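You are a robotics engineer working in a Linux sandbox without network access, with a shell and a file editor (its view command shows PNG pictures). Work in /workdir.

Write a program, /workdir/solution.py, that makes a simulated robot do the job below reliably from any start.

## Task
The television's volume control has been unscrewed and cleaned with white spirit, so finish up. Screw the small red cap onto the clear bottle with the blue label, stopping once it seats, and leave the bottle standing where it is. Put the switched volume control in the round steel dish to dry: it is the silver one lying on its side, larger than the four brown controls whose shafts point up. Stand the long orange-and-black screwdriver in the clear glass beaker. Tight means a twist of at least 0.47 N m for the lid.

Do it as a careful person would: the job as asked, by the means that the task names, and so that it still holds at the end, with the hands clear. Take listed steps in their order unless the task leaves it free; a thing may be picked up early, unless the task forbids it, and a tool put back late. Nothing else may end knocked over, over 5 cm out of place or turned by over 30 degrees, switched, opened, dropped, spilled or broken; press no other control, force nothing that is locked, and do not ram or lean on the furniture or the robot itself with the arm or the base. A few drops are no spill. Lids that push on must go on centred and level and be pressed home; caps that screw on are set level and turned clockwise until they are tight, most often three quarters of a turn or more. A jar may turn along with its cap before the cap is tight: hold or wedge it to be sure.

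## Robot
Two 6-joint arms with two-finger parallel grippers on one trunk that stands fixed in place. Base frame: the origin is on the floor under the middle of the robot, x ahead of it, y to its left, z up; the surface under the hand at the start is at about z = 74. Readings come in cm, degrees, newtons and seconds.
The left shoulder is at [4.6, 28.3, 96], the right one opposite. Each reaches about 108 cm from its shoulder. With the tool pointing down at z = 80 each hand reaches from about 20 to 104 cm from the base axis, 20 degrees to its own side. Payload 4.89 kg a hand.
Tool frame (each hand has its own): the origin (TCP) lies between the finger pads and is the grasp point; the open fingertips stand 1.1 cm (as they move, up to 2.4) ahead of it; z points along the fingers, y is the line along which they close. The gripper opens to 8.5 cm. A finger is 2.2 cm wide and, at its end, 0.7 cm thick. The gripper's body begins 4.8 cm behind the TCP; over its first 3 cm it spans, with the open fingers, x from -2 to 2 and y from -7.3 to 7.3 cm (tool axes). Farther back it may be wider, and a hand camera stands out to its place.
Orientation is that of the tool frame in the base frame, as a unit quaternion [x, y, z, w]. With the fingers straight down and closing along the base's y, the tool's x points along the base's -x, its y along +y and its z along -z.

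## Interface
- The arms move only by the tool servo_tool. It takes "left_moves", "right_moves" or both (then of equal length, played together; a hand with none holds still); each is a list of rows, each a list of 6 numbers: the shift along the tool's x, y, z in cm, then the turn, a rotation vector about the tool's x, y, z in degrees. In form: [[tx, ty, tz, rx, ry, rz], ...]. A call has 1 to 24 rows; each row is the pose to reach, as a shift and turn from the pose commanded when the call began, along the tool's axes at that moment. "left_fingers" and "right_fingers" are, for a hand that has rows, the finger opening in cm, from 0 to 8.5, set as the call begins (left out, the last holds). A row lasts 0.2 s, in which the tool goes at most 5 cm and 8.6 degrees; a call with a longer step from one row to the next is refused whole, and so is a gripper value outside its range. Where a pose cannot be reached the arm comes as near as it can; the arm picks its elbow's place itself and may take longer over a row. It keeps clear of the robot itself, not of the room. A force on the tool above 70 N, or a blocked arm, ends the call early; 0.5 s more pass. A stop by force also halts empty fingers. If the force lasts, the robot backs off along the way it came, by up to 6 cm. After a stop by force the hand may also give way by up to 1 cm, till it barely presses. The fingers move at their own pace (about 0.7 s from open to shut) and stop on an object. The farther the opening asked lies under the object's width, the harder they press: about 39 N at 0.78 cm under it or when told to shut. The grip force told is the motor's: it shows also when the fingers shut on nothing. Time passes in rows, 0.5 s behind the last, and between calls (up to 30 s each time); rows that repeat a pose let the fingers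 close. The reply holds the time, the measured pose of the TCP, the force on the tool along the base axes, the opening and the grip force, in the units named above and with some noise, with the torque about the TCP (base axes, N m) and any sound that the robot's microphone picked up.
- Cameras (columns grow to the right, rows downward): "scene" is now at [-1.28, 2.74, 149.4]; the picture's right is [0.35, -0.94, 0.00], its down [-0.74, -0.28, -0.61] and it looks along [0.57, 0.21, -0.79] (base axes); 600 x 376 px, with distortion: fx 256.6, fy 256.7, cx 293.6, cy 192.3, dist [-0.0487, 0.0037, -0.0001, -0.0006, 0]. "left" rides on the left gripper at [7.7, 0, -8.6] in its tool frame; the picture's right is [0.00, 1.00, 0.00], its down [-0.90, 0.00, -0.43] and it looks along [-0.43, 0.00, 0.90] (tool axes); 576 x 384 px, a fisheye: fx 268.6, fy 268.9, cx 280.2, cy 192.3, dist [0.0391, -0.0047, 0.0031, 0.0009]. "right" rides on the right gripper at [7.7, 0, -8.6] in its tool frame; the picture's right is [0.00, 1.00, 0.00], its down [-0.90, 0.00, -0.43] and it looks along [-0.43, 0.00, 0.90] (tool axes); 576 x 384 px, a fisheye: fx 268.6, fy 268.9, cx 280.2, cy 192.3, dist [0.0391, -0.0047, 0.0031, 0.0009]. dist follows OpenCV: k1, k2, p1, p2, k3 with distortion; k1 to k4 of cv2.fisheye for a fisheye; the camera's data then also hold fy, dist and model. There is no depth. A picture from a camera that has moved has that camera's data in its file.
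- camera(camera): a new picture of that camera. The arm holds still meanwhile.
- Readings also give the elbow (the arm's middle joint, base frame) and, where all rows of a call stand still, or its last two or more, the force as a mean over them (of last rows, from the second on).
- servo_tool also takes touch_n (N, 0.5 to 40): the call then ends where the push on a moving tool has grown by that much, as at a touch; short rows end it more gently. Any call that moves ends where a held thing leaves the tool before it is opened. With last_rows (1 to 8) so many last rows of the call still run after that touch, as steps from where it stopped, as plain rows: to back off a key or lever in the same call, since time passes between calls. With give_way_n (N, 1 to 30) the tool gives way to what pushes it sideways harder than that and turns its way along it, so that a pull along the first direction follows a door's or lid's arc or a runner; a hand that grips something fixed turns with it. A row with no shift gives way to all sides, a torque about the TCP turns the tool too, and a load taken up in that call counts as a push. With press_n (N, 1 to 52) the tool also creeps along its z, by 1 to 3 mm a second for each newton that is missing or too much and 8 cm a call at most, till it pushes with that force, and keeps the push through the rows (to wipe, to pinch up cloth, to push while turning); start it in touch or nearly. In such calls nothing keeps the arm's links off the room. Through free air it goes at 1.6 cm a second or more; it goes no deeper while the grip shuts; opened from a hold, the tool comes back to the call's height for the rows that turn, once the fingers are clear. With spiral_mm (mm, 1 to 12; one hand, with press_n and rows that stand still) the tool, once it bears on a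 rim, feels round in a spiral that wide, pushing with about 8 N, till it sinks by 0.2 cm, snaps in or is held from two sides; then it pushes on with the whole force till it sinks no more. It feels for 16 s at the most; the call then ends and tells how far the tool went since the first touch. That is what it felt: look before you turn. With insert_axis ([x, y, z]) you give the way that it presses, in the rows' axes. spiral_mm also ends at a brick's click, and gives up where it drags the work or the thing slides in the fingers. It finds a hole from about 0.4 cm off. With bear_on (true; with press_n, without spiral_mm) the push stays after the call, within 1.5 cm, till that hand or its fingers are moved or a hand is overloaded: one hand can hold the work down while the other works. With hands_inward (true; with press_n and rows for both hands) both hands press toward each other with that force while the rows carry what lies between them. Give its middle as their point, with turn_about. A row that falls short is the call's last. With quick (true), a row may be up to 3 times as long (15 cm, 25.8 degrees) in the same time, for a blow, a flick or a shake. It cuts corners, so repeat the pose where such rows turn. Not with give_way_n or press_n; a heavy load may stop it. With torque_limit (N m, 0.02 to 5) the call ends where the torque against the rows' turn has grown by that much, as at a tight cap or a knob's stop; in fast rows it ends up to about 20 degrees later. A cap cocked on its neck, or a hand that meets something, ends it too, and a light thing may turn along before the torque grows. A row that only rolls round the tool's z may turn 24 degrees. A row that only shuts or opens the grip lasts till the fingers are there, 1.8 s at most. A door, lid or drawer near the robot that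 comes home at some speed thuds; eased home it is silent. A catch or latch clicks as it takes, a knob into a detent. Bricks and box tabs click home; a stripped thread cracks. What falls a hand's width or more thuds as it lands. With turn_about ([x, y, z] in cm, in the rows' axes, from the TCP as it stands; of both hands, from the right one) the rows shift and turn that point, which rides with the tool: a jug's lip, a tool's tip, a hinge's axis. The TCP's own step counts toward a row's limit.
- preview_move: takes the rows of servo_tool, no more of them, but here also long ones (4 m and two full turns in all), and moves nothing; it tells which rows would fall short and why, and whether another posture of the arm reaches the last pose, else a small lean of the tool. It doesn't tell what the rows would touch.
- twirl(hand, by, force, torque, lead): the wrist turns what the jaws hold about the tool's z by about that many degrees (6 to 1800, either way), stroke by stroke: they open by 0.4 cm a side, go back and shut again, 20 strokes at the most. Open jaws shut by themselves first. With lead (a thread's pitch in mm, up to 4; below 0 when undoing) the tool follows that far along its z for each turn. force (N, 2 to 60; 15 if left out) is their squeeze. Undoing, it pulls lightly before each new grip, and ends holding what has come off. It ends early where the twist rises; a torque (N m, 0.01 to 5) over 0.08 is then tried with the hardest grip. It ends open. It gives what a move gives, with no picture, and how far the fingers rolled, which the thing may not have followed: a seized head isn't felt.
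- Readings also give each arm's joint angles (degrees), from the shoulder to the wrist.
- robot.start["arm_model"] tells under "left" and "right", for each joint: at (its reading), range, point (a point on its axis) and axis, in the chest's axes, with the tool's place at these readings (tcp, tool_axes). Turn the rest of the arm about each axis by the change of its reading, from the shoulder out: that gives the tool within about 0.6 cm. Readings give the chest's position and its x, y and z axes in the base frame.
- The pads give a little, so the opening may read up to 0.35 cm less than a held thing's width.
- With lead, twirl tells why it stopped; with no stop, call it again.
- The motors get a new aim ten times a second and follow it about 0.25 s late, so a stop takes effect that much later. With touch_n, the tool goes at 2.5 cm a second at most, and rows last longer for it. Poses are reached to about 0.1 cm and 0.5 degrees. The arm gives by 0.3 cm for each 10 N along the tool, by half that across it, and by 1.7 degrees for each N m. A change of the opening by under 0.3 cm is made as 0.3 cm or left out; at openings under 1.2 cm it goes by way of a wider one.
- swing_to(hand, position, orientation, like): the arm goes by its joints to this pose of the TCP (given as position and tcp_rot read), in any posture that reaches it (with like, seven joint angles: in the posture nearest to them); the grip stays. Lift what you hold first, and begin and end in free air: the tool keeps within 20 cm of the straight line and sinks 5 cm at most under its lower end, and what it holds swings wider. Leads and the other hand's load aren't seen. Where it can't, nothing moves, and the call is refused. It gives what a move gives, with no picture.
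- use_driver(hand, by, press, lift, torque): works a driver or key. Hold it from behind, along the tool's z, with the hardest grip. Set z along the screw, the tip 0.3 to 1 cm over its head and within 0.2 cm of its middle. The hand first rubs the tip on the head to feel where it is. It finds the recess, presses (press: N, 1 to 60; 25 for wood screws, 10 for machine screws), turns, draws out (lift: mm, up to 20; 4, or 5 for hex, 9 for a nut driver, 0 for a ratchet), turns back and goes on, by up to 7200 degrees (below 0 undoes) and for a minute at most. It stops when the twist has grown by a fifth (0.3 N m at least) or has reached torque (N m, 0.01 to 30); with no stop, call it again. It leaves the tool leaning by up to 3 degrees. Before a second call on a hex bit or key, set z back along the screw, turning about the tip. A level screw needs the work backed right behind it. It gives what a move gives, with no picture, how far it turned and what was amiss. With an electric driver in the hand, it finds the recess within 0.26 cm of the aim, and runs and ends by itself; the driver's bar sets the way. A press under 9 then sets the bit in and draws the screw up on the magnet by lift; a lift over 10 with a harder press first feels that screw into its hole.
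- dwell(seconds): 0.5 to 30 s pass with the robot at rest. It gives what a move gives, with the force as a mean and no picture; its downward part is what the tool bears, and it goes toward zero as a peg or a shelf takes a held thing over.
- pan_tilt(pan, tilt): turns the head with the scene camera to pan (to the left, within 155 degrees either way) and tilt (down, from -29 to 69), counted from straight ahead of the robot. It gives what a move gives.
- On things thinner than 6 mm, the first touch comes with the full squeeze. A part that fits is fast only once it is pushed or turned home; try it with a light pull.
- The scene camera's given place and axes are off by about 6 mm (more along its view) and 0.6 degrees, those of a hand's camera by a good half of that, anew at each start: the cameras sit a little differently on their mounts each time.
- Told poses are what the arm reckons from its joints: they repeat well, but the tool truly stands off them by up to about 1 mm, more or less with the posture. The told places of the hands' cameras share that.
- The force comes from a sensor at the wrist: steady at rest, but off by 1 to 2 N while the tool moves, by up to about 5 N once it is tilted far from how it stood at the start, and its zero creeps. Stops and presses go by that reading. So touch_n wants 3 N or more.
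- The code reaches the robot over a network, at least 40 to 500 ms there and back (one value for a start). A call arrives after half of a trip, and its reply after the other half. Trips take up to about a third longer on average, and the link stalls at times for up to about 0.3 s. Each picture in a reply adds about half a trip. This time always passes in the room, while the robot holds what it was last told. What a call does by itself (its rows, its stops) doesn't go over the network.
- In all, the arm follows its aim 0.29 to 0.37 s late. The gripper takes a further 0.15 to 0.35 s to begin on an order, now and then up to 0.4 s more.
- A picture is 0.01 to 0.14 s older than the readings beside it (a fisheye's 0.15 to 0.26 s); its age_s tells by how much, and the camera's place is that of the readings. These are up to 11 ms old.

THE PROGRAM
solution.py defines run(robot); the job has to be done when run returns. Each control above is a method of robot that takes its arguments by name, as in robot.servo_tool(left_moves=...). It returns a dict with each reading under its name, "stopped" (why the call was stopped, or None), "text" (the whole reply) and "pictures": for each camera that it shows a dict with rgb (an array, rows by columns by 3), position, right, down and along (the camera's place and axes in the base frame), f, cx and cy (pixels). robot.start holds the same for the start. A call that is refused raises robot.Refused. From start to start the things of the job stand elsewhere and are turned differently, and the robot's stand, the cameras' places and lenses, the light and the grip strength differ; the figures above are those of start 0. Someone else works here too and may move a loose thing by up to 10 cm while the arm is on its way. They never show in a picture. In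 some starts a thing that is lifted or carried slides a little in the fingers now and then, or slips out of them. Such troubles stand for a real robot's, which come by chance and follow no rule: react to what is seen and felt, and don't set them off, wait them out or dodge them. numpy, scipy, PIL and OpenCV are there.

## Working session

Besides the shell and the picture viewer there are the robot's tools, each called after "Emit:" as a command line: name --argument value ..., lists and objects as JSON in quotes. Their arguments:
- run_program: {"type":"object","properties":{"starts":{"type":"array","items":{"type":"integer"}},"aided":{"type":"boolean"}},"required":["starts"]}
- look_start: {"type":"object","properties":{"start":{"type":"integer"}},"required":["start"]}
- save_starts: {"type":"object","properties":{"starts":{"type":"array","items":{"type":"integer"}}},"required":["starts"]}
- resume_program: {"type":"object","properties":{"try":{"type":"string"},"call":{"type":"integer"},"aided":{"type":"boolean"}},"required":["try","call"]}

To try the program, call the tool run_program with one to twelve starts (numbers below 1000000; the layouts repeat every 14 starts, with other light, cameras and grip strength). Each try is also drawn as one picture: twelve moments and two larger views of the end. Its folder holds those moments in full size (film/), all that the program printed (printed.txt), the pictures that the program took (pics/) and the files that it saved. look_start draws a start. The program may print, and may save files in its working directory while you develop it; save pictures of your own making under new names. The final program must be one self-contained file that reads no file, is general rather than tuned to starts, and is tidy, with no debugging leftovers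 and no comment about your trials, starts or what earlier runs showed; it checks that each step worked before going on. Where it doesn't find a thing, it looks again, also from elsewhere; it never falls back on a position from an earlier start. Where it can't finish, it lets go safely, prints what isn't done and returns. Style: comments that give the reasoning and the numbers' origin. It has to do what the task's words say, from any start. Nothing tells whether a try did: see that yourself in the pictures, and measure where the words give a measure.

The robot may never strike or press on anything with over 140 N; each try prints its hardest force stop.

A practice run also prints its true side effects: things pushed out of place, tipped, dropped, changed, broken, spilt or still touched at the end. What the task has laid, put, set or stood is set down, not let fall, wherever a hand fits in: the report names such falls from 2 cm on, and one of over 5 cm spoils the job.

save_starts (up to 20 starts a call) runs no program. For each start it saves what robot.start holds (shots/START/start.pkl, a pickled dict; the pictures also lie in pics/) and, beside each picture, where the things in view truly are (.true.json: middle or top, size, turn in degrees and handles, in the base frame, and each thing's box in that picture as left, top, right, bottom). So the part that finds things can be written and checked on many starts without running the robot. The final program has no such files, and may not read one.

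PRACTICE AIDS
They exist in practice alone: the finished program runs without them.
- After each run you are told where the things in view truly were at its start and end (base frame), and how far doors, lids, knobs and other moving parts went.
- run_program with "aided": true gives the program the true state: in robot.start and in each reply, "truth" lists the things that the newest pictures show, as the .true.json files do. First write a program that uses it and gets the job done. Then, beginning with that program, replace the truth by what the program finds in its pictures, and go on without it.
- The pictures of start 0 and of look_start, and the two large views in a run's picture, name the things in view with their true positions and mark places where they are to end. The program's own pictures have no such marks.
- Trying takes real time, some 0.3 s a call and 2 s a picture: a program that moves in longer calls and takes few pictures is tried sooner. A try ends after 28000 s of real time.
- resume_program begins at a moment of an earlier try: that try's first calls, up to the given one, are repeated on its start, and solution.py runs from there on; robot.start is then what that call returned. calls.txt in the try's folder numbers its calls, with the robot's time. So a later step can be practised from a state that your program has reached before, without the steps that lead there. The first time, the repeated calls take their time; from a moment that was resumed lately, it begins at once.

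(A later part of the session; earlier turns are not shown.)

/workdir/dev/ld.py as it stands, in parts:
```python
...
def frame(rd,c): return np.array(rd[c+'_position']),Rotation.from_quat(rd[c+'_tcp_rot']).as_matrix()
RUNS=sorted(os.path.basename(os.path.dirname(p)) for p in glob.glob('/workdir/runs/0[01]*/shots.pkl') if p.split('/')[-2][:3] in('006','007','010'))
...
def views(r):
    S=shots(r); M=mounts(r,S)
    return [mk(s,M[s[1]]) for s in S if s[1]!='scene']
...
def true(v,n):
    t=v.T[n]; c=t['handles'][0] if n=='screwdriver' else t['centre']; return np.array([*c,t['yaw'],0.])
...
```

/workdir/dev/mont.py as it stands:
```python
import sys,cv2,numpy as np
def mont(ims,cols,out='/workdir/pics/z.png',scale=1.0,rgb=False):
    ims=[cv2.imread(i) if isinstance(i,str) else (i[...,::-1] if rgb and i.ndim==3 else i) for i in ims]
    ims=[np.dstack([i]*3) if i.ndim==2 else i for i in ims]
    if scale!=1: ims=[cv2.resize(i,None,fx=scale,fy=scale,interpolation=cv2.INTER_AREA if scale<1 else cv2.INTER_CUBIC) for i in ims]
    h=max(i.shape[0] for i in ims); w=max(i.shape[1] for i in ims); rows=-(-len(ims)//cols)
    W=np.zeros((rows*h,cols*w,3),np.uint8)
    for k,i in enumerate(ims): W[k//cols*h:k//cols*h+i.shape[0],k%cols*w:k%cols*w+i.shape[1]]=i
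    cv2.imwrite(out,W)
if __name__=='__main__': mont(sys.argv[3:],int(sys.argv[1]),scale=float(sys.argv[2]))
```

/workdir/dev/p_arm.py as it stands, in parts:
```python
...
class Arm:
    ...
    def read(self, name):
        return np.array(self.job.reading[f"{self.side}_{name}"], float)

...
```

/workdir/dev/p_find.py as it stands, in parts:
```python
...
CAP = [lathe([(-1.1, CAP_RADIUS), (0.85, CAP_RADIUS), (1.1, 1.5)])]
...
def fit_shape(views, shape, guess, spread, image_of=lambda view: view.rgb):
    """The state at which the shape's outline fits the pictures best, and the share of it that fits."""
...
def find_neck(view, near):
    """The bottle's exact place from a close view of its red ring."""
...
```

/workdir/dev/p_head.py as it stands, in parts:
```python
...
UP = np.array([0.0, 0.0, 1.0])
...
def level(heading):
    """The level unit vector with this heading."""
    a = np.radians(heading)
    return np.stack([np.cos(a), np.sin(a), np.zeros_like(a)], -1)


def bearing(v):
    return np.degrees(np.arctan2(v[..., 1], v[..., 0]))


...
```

View /workdir/pics/z.png

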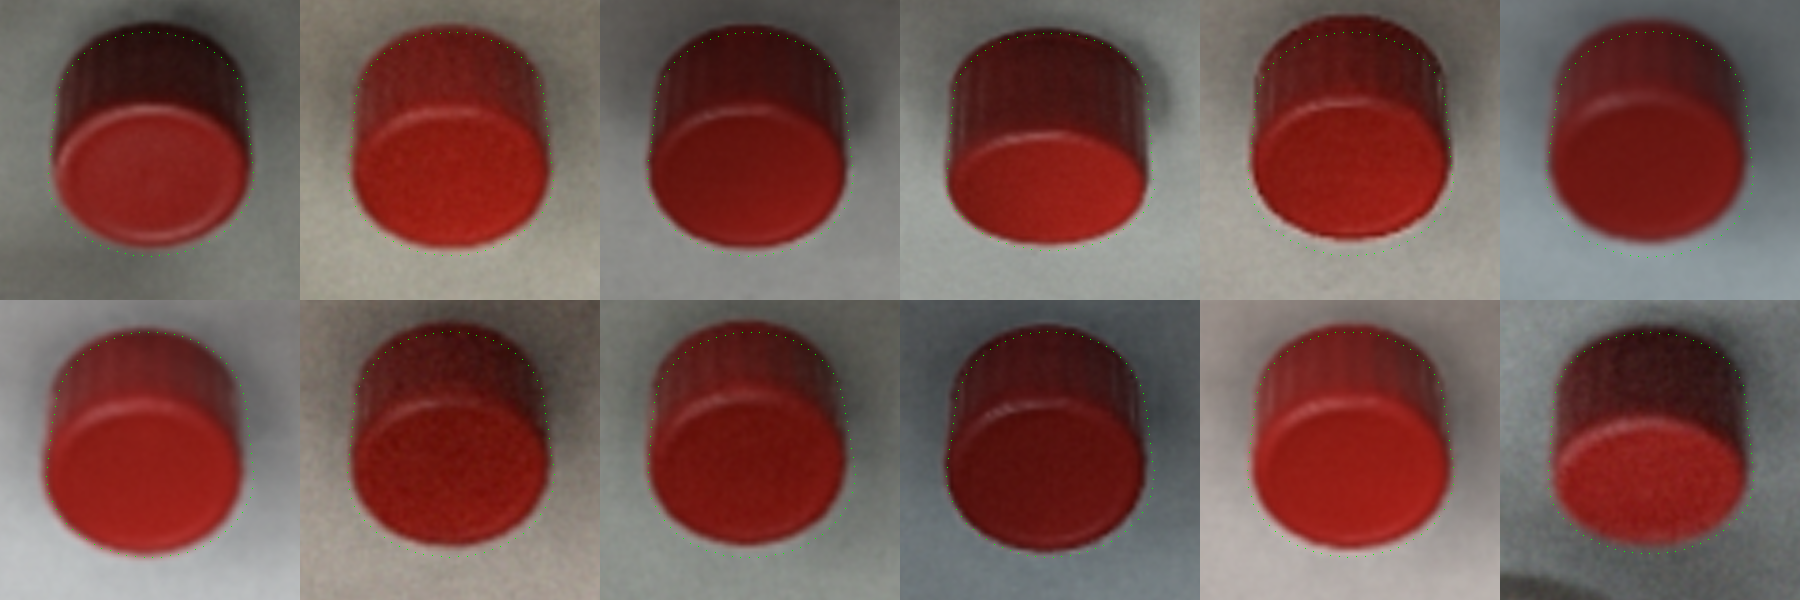

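```bash
cd /workdir/dev; cat > t14.py <<'E'
exec(open('ld.py').read())
for r in RUNS[:5]:
    V=views(r)
    for v in V:
        if v.cam!='right': continue
        h=bearing(v.frame[1][:,1])-90; A=np.array([level(h),level(h+90),UP]); out=''
        if v.tag in('over neck','prehold','over neck held','near neck'):
            t=true(v,'bottle'); s=find_neck(v,t); out+=f' neck {A[:2,:2]@(s-t)[:2]}'
        if v.tag in('grip cap','lift cap','over neck','over neck held','near neck') and v.gap>3:
            t=true(v,'cap'); t[3:]=h,90
            for f in (lambda v:v.rgb,lambda v:-v.redness):
                s,sh=fit_shape([v],CAP,t,(.5,.5,.5,0,10),f); out+=f' | cap {A@(s-t)[:3]} {s[4]:.1f} {sh:.2f} inhand {A@(s[:3]-v.frame[0])}'
        if out: print(r[4:],v.tag,out)
E
python3 t14.py
```

```text
start2 grip cap  | cap [-0.11  0.03 -0.15] 89.3 0.95 inhand [ 0.15  0.08 -1.79] | cap [-0.09  0.02 -0.13] 88.3 0.87 inhand [ 0.17  0.07 -1.77]
start2 lift cap  | cap [-0.12  0.05 -0.17] 89.9 0.98 inhand [ 0.21  0.03 -1.8 ] | cap [-0.1   0.05 -0.16] 88.8 1.00 inhand [ 0.23  0.02 -1.79]
start2 over neck  neck [-0.07 -0.  ] | cap [-0.11 -0.04 -0.1 ] 88.3 0.96 inhand [ 0.09 -0.   -1.83] | cap [-0.05 -0.04 -0.13] 89.3 1.00 inhand [ 0.16 -0.01 -1.86]
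start2 prehold  neck [-0.04 -0.02]
start2 over neck held  neck [0.01 0.04] | cap [-0.17 -0.05 -0.07] 87.3 0.93 inhand [ 0.03 -0.02 -1.77] | cap [-0.07 -0.04 -0.12] 89.1 1.00 inhand [ 0.13 -0.01 -1.82]
start2 near neck  neck [-0.02  0.06] | cap [-0.04  0.03 -0.09] 89.8 0.92 inhand [ 0.12  0.   -1.8 ] | cap [-0.04  0.02 -0.07] 89.6 1.00 inhand [ 0.12 -0.   -1.78]
start0 grip cap  | cap [-0.08  0.03 -0.09] 89.7 0.96 inhand [ 0.24 -0.01 -1.75] | cap [-0.11  0.02 -0.06] 88.8 1.00 inhand [ 0.22 -0.02 -1.72]
start0 lift cap  | cap [-0.05  0.07 -0.1 ] 89.1 0.96 inhand [ 0.2  -0.02 -1.75] | cap [-0.04  0.05 -0.1 ] 88.6 1.00 inhand [ 0.22 -0.04 -1.75]
start0 over neck  neck [0.02 0.03] | cap [-0.05  0.02 -0.11] 89.3 1.00 inhand [ 0.26 -0.   -1.82] | cap [-0.06  0.03 -0.08] 88.9 1.00 inhand [ 0.25 -0.   -1.79]
start0 prehold  neck [0.02 0.03]
start0 over neck held  neck [0.08 0.03] | cap [-0.04  0.05 -0.12] 89.2 0.98 inhand [ 0.25  0.01 -1.81] | cap [-0.05  0.06 -0.09] 88.9 1.00 inhand [ 0.24  0.01 -1.78]
start0 near neck  neck [ 0.11 -0.  ] | cap [-0.03  0.01 -0.11] 89.3 0.98 inhand [ 0.25  0.   -1.78] | cap [-0.02  0.02 -0.1 ] 89.1 1.00 inhand [ 0.26  0.01 -1.77]
start4 grip cap  | cap [-0.09 -0.02 -0.12] 89.5 0.98 inhand [ 0.18  0.01 -1.79] | cap [-0.1  -0.01 -0.09] 88.3 1.00 inhand [ 0.17  0.01 -1.76]
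start4 lift cap  | cap [-0.13 -0.02 -0.07] 89.5 0.96 inhand [ 0.16  0.   -1.77] | cap [-0.1  -0.03 -0.08] 88.2 1.00 inhand [ 0.19 -0.   -1.78]
start4 over neck  neck [-0.06 -0.03] | cap [-0.18 -0.02 -0.08] 92.9 1.00 inhand [ 0.01  0.   -1.68] | cap [-0.16 -0.02 -0.07] 92.2 1.00 inhand [ 0.03  0.   -1.67]
start4 prehold  neck [-0.02 -0.03]
start4 over neck held  neck [ 0.02 -0.05] | cap [-0.17 -0.01 -0.07] 93.1 1.00 inhand [ 0.02 -0.   -1.65] | cap [-0.17 -0.01 -0.05] 91.9 1.00 inhand [ 0.02 -0.   -1.63]
start4 near neck  neck [ 0.03 -0.04] | cap [-0.11  0.04 -0.08] 92.7 1.00 inhand [ 0.   -0.01 -1.64] | cap [-0.11  0.04 -0.07] 91.5 1.00 inhand [ 0.01 -0.01 -1.63]
start5 grip cap  | cap [ 0.04  0.03 -0.06] 90.2 0.92 inhand [ 0.37  0.01 -1.64] | cap [ 0.08 -0.02 -0.05] 90.0 0.92 inhand [ 0.41 -0.04 -1.63]
start5 lift cap  | cap [-0.1  -0.   -0.02] 90.2 0.86 inhand [ 0.23 -0.02 -1.61] | cap [ 0.09 -0.01 -0.06] 89.7 1.00 inhand [ 0.41 -0.03 -1.65]
start5 over neck  neck [ 0.13 -0.08] | cap [ 0.05 -0.02 -0.08] 90.7 0.90 inhand [ 0.45  0.02 -1.63] | cap [-0.01 -0.03 -0.06] 89.9 1.00 inhand [ 0.4   0.01 -1.61]
start5 prehold  neck [ 0.16 -0.06]
start5 over neck held  neck [ 0.21 -0.02] | cap [ 0.41 -0.03 -0.3 ] 85.8 0.83 inhand [ 0.8  -0.01 -1.86] | cap [-0.02 -0.02 -0.06] 89.7 1.00 inhand [ 0.37  0.01 -1.62]
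start5 near neck  neck [ 0.16 -0.01] | cap [ 0.26 -0.01 -0.24] 85.0 0.92 inhand [ 0.63 -0.   -1.86] | cap [ 0.02 -0.03 -0.03] 89.7 1.00 inhand [ 0.39 -0.03 -1.65]
start8 grip cap  | cap [-0.24  0.06 -0.12] 88.9 1.00 inhand [ 0.08  0.05 -1.85] | cap [-0.22  0.06 -0.12] 88.3 1.00 inhand [ 0.1   0.05 -1.85]
start8 over neck  neck [-0.16  0.04]
start8 prehold  neck [-0.15  0.03]
start8 over neck held  neck [-0.11  0.03]
start8 near neck  neck [-0.17  0.  ]
```

```bash
cd /workdir; ls; ls dev runs; wc -l dev/p_*.py
```

```text
dev
pics
runs
shots
solution.py
start0
summ.py
dev:
base.py
explore.py
explore2.py
ld.py
mont.py
p_arm.py
p_find.py
p_head.py
p_plan.py
p_view.py
t1.py
t10.py
t11.py
t12.py
t13.py
t14.py
t2.py
t3.py
t4.py
t5.py
t6.py
t7.py
t8.py
t9.py
x_all.py
x_cap.py
x_cap2.py
x_g.py
x_t.py

runs:
002_start1
003_start1
004_start1
005_start1
006_start2
007_start0
007_start4
007_start5
007_start8
008_start0
009_start0
010_start14
010_start15
010_start17
010_start20
010_start21
010_start23
010_start24
010_start25
010_start26
010_start27
010_start30
010_start32
011_start21
  167 dev/p_arm.py
  259 dev/p_find.py
   53 dev/p_head.py
   93 dev/p_plan.py
  204 dev/p_view.py
  776 total
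```

```bash
cd /workdir/dev; cat p_head.py p_arm.py p_plan.py
```

```text
from functools import cached_property
from itertools import product

import cv2
import numpy as np
from scipy import ndimage
from scipy.optimize import least_squares
from scipy.spatial.distance import cdist
from scipy.spatial.transform import Rotation

# Lengths are in cm, angles in degrees, places in the base frame.
TABLE = 74.0
UP = np.array([0.0, 0.0, 1.0])

CAP_RADIUS, CAP_HEIGHT = 1.72, 2.2
BOTTLE_RADIUS, BOTTLE_TOP = 3.8, TABLE + 24.3
DISH_RADIUS, DISH_TOP = 7.3, TABLE + 4.2
BEAKER_RADIUS, BEAKER_TOP = 3.55, TABLE + 9.5
RING_RADIUS, RING = 1.75, TABLE + 22.0
DRIVER_TIP, DRIVER_SLOPE = 15.9, 4.3


class Trouble(Exception):
    """A step did not work out; the text says what was seen or felt."""


def unit(v):
    v = np.asarray(v, float)
    return v / np.maximum(np.linalg.norm(v, axis=-1, keepdims=True), 1e-9)


def level(heading):
    """The level unit vector with this heading."""
    a = np.radians(heading)
    return np.stack([np.cos(a), np.sin(a), np.zeros_like(a)], -1)


def bearing(v):
    return np.degrees(np.arctan2(v[..., 1], v[..., 0]))


def wrap(angle):
    return (angle + 180.0) % 360.0 - 180.0


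def at_height(place, z):
    return np.array([place[0], place[1], z])


def apart(a, b):
    """Level distance between two places."""
    return float(np.hypot(a[0] - b[0], a[1] - b[1]))


# ---------------------------------------------------------------- the arms
# A pose is [x, y, z, heading, lean]. The fingers always close along a level
# line; they point down at lean 0 and swing up toward the heading as it grows.

def pose_at(place, heading, lean):
    return np.array([*place, heading, lean], float)


def tool_axes(pose):
    """The tool's x, y and z as columns, for one pose or an array of them."""
    pose = np.asarray(pose, float)
    ahead, side = level(pose[..., 3]), level(pose[..., 3] + 90)
    lean = np.radians(pose[..., 4])[..., None]
    z = ahead * np.sin(lean) - UP * np.cos(lean)
    return np.stack([np.cross(side, z), side, z], -1)


def shifted(pose, by):
    return pose + np.array([*by, 0.0, 0.0])


def backed(pose, distance):
    """The pose drawn back along its fingers."""
    return shifted(pose, -distance * tool_axes(pose)[:, 2])


def between(waypoints, step=3.5, turn=7.0):
    """The waypoints joined by straight rows, without the first pose."""
    rows = []
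    for a, b in zip(waypoints[:-1], waypoints[1:]):
        d = b - a
        n = int(np.ceil(max(np.linalg.norm(d[:3]) / step, np.hypot(*d[3:]) / turn, 1)))
        rows += [a + d * (i + 1) / n for i in range(n)]
    return np.array(rows)


def fingertip(gap):
    """How far the tips stand ahead of the TCP: 1.1 cm open, 2.4 cm shut."""
    return np.interp(gap, [0, 2, 3.5, 5, 6.5, 7.5, 8.5], [2.4, 2.4, 2.3, 2.1, 1.8, 1.5, 1.1])


def hand_balls(gap):
    """Balls [x, y, z, radius] in the tool frame that cover the hand and its camera."""
    tip, y = fingertip(gap), gap / 2
    balls = [(0, 0, -7, 2.6), (0, 0, -12, 4.2), (0, 0, -16, 4.2), (0, 0, -20, 4.2),
             (0, 0, -24, 4.6), (0, 0, -27.5, 4.4), (8.2, 0, -9.6, 2.1), (5.3, 0, -11, 1.6),
             (-4.6, 0, -9.9, 2.4)]
    for s in (1, -1):
        balls += [(x, s * (y + 0.4), tip - z, 0.55) for x in (-0.65, 0.65) for z in (0.5, 1.7, 2.9)]
        balls += [(0, s * (y + 1.4), tip - 4.8, 1.7), (0, s * (4.4 + 0.15 * gap), tip - 8.7, 2.0),
                  (0, s * 3.0, -7.5, 2.2)]
    return np.array(balls, float)


class Arm:
    """One arm: where it is, what it can reach, and its moves."""

    def __init__(self, job, side):
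        self.job, self.side = job, side
        start = job.robot.start
        model = start["arm_model"][side]
        chest = np.array(start["chest axes"])
        self.base, _, _, elbow, wrist, on_link, _ = model["point"] @ chest + start["chest position"]
        across, along = model["axis"][1] @ chest, model["tool_axes"][2] @ chest
        tcp = model["tcp"] @ chest + start["chest position"]
        self.hand = (tcp - on_link) @ along
        centre = tcp - self.hand * along

        def flat(v):
            return np.linalg.norm(v - across * (v @ across))

        self.upper, self.fore = flat(elbow - self.base), flat(wrist - elbow)
        self.link, self.offset = flat(centre - wrist), (centre - self.base) @ across
        self.home = pose_at((45, np.sign(self.base[1]) * 32, TABLE + 38), 0, 0)

    def read(self, name):
        return np.array(self.job.reading[f"{self.side}_{name}"], float)

    @property
    def gap(self):
        return float(self.read("finger_gap"))

    @property
    def frame(self):
        return self.read("position"), Rotation.from_quat(self.read("tcp_rot")).as_matrix()

    @property
    def pose(self):
        place, axes = self.frame
        heading = bearing(axes[:, 1]) - 90
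        lean = np.degrees(np.arctan2(axes[:, 2] @ level(heading), -axes[2, 2]))
        return self.unwound(pose_at(place, heading, lean))

    def facing(self, place):
        """The heading of the arm's plane when its wrist is over this place."""
        d = np.asarray(place)[..., :2] - self.base[:2]
        reach = np.maximum(np.linalg.norm(d, axis=-1), 20)
        return bearing(d) - np.degrees(np.arcsin(self.offset / reach))

    def unwound(self, pose):
        """The same pose with the heading that the last joint reaches without a full turn."""
        middle = self.facing(pose[:3] - self.hand * tool_axes(pose)[:, 2])
        return pose_at(pose[:3], middle + wrap(pose[3] - middle), pose[4])

    def solve(self, poses, gap):
        """Closed-form posture (elbow up) for each pose: whether it is comfortably
        within reach, and balls that cover hand, wrist and forearm."""
        poses = np.atleast_2d(poses)
        axes = tool_axes(poses)
        x, z = axes[..., 0], axes[..., 2]
        centre = poses[:, :3] - self.hand * z
        plane = self.facing(centre)
        ahead, across = level(plane), level(plane + 90)
        link = unit(np.cross(z, across))
        wrist = centre - self.link * link - self.offset * across
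        out, up = ((wrist - self.base) * ahead).sum(1), wrist[:, 2] - self.base[2]
        span = np.hypot(out, up)
        cos_bend = (span ** 2 - self.upper ** 2 - self.fore ** 2) / (2 * self.upper * self.fore)
        bend = np.arccos(np.clip(cos_bend, -1, 1))
        rise = np.arctan2(up, out) + np.arctan2(self.fore * np.sin(bend),
                                                self.upper + self.fore * np.cos(bend))
        elbow = self.base + self.upper * (ahead * np.cos(rise)[:, None] + UP * np.sin(rise)[:, None])
        roll = np.degrees(np.arccos(np.clip(-(x * link).sum(1), -1, 1)))
        # Stay off the stretched and the folded elbow, the wrist's singularity
        # and the last joint's stop at 175 degrees.
        good = ((bend > np.radians(12)) & (bend < np.radians(150)) & (roll < 168)
                & (np.abs((z * across).sum(1)) < 0.9))
        local = hand_balls(gap)
        places = [poses[:, None, :3] + np.einsum("nij,kj->nki", axes, local[:, :3])]
        radii = list(local[:, 3])
        for t in (0.5, 1.0, 1.15):
            places.append((centre - t * self.link * link)[:, None])
            radii.append(4.6)
        for t in (0.5, 0.0):
            places.append((wrist + t * self.offset * across)[:, None])
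            radii.append(4.8)
        for t in np.linspace(0.15, 1, 6):
            places.append((wrist + t * (elbow - wrist))[:, None])
            radii.append(5.0)
        return good, np.concatenate(places, 1), np.array(radii)

    def send(self, rows, fingers=None, **options):
        """One servo call; the rows are relative to the tool."""
        if fingers is not None:
            options[f"{self.side}_fingers"] = float(np.clip(fingers, 0, 8.5))
        options[f"{self.side}_moves"] = np.round(rows, 3).tolist()
        self.job.reading = self.job.robot.servo_tool(**options)
        return self.job.reading["stopped"]

    def follow(self, poses, **options):
        """Goes through the poses; gives the reason if the robot stopped early."""
        for first in range(0, len(poses), 24):
            part = poses[first:first + 24]
            place, axes = self.frame
            turns = Rotation.from_matrix(axes.T @ tool_axes(part)).as_rotvec(degrees=True)
            stopped = self.send(np.hstack([(part[:, :3] - place) @ axes, turns]), **options)
            if stopped:
                return stopped
        return None

    def line(self, goal, step=2.0, **options):
        return self.follow(between([self.pose, self.unwound(goal)], step), **options)

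    def fingers(self, gap):
        self.send(np.zeros((4, 6)), fingers=gap)


# ---------------------------------------------------------------- keeping clear

def posts_of(name, place):
    """Upright cylinders [x, y, radius, top] that cover one of the job's things."""
    x, y = place[:2]
    if name == "bottle":
        return [(x, y, BOTTLE_RADIUS, TABLE + 17), (x, y, 2.9, TABLE + 20), (x, y, 1.9, BOTTLE_TOP + 0.6)]
    if name == "dish":
        return [(*(place[:2] + DISH_RADIUS * level(a)[:2]), 0.7, DISH_TOP) for a in range(0, 360, 12)]
    if name == "screwdriver":
        way = level(place[2])[:2]
        return ([(*(place[:2] + t * way), 1.7, TABLE + 3.1) for t in np.arange(-3, 4.6, 1.5)]
                + [(*(place[:2] + t * way), 0.6, TABLE + 1.6) for t in np.arange(6, DRIVER_TIP, 1.0)])
    return [{"cap": (x, y, CAP_RADIUS, TABLE + CAP_HEIGHT), "control": (x, y, 2.6, TABLE + 2.4),
             "beaker": (x, y, BEAKER_RADIUS + 0.3, BEAKER_TOP)}[name]]


class Room:
    """What one arm has to keep clear of: the table, the things, the clutter, the other arm."""

    def __init__(self, arm, without=(), gap=None, load=()):
        job = arm.job
        self.arm, self.clutter, self.load = arm, job.clutter, np.reshape(load, (-1, 4))
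        self.gap = arm.gap if gap is None else gap
        posts = [p for name, place in job.places.items() if name not in without
                 for p in posts_of(name, place)]
        self.posts = np.reshape(posts + job.extra_posts, (-1, 4))
        other = job.left if arm is job.right else job.right
        _, balls, self.other_radii = other.solve(other.pose, other.gap)
        self.other = balls[0]

    def clearance(self, poses):
        """The least free distance at each pose; minus infinity if it is out of reach."""
        poses = np.atleast_2d(poses)
        good, balls, radii = self.arm.solve(poses, self.gap)
        free = np.full(len(poses), -np.inf)
        if not good.any():
            return free
        poses, balls = poses[good], balls[good]
        # The fingers, the only small balls, come down to the table on purpose.
        least = (balls[..., 2] - radii - TABLE)[:, radii > 1].min(1)
        if len(self.load):
            carried = poses[:, None, :3] + np.einsum("nij,kj->nki", tool_axes(poses), self.load[:, :3])
            least = np.minimum(least, (carried[..., 2] - self.load[:, 3] - TABLE).min(1))
            balls, radii = np.concatenate([balls, carried], 1), np.append(radii, self.load[:, 3])
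        if len(self.posts):
            out = np.linalg.norm(balls[..., None, :2] - self.posts[:, :2], axis=-1) - self.posts[:, 2]
            over = balls[..., None, 2] - self.posts[:, 3]
            off = np.hypot(np.maximum(out, 0), np.maximum(over, 0)) + np.minimum(np.maximum(out, over), 0)
            least = np.minimum(least, (off.min(2) - radii).min(1))
        if self.clutter is not None:
            least = np.minimum(least, (self.clutter.distance(balls) - radii).min(1))
        off = cdist(balls.reshape(-1, 3), self.other) - self.other_radii
        free[good] = np.minimum(least, (off.min(1).reshape(len(poses), -1) - radii).min(1))
        return free

    def along(self, waypoints, step=1.5):
        """The least clearance on straight lines through the waypoints."""
        return self.clearance(np.vstack([waypoints[:1], between(waypoints, step, 5.0)])).min()

    def route(self, start, goal):
        """A short way with plenty of room, by at most two raised waypoints; None if there is none."""
        def raised(pose):
            inward = unit(at_height(self.arm.base - pose[:3], 0))
            options = [shifted(pose, up * UP + back * inward) for up in (0, 7, 14, 22, 30)
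                       for back in (0, 10, 22) if pose[2] + up < max(TABLE + 42, pose[2] + 8)]
            return [self.arm.unwound(p) for p in options]

        def cost(a, b):
            rows = between([a, b], 2.5, 6.0)
            free = self.clearance(rows)
            if free.min() < floor:
                return np.inf
            length = np.linalg.norm(b[:3] - a[:3]) + 0.1 * np.hypot(*(b - a)[3:])
            # Close shaves cost extra, since a loose thing may have been shifted meanwhile.
            return length * (1 + 0.4 * np.mean(np.maximum(7 - free, 0) ** 2))

        here = self.clearance(start)[0]
        floor = min(1.5, self.clearance(goal)[0] - 0.2, here - 0.2 if here > -np.inf else 0.0)
        if floor == -np.inf:
            return None
        firsts = [(cost(start, a), a) for a in raised(start) + [self.arm.home]]
        lasts = [(cost(b, goal), b) for b in raised(goal)]
        best, way = np.inf, None
        for ends, a, b in sorted(((ca + cb, a, b) for ca, a in firsts for cb, b in lasts),
                                 key=lambda option: option[0]):
            if ends + np.linalg.norm(b[:3] - a[:3]) < best:
                total = ends + cost(a, b)
                if total < best:
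                    best, way = total, [start, a, b, goal]
        return way
```

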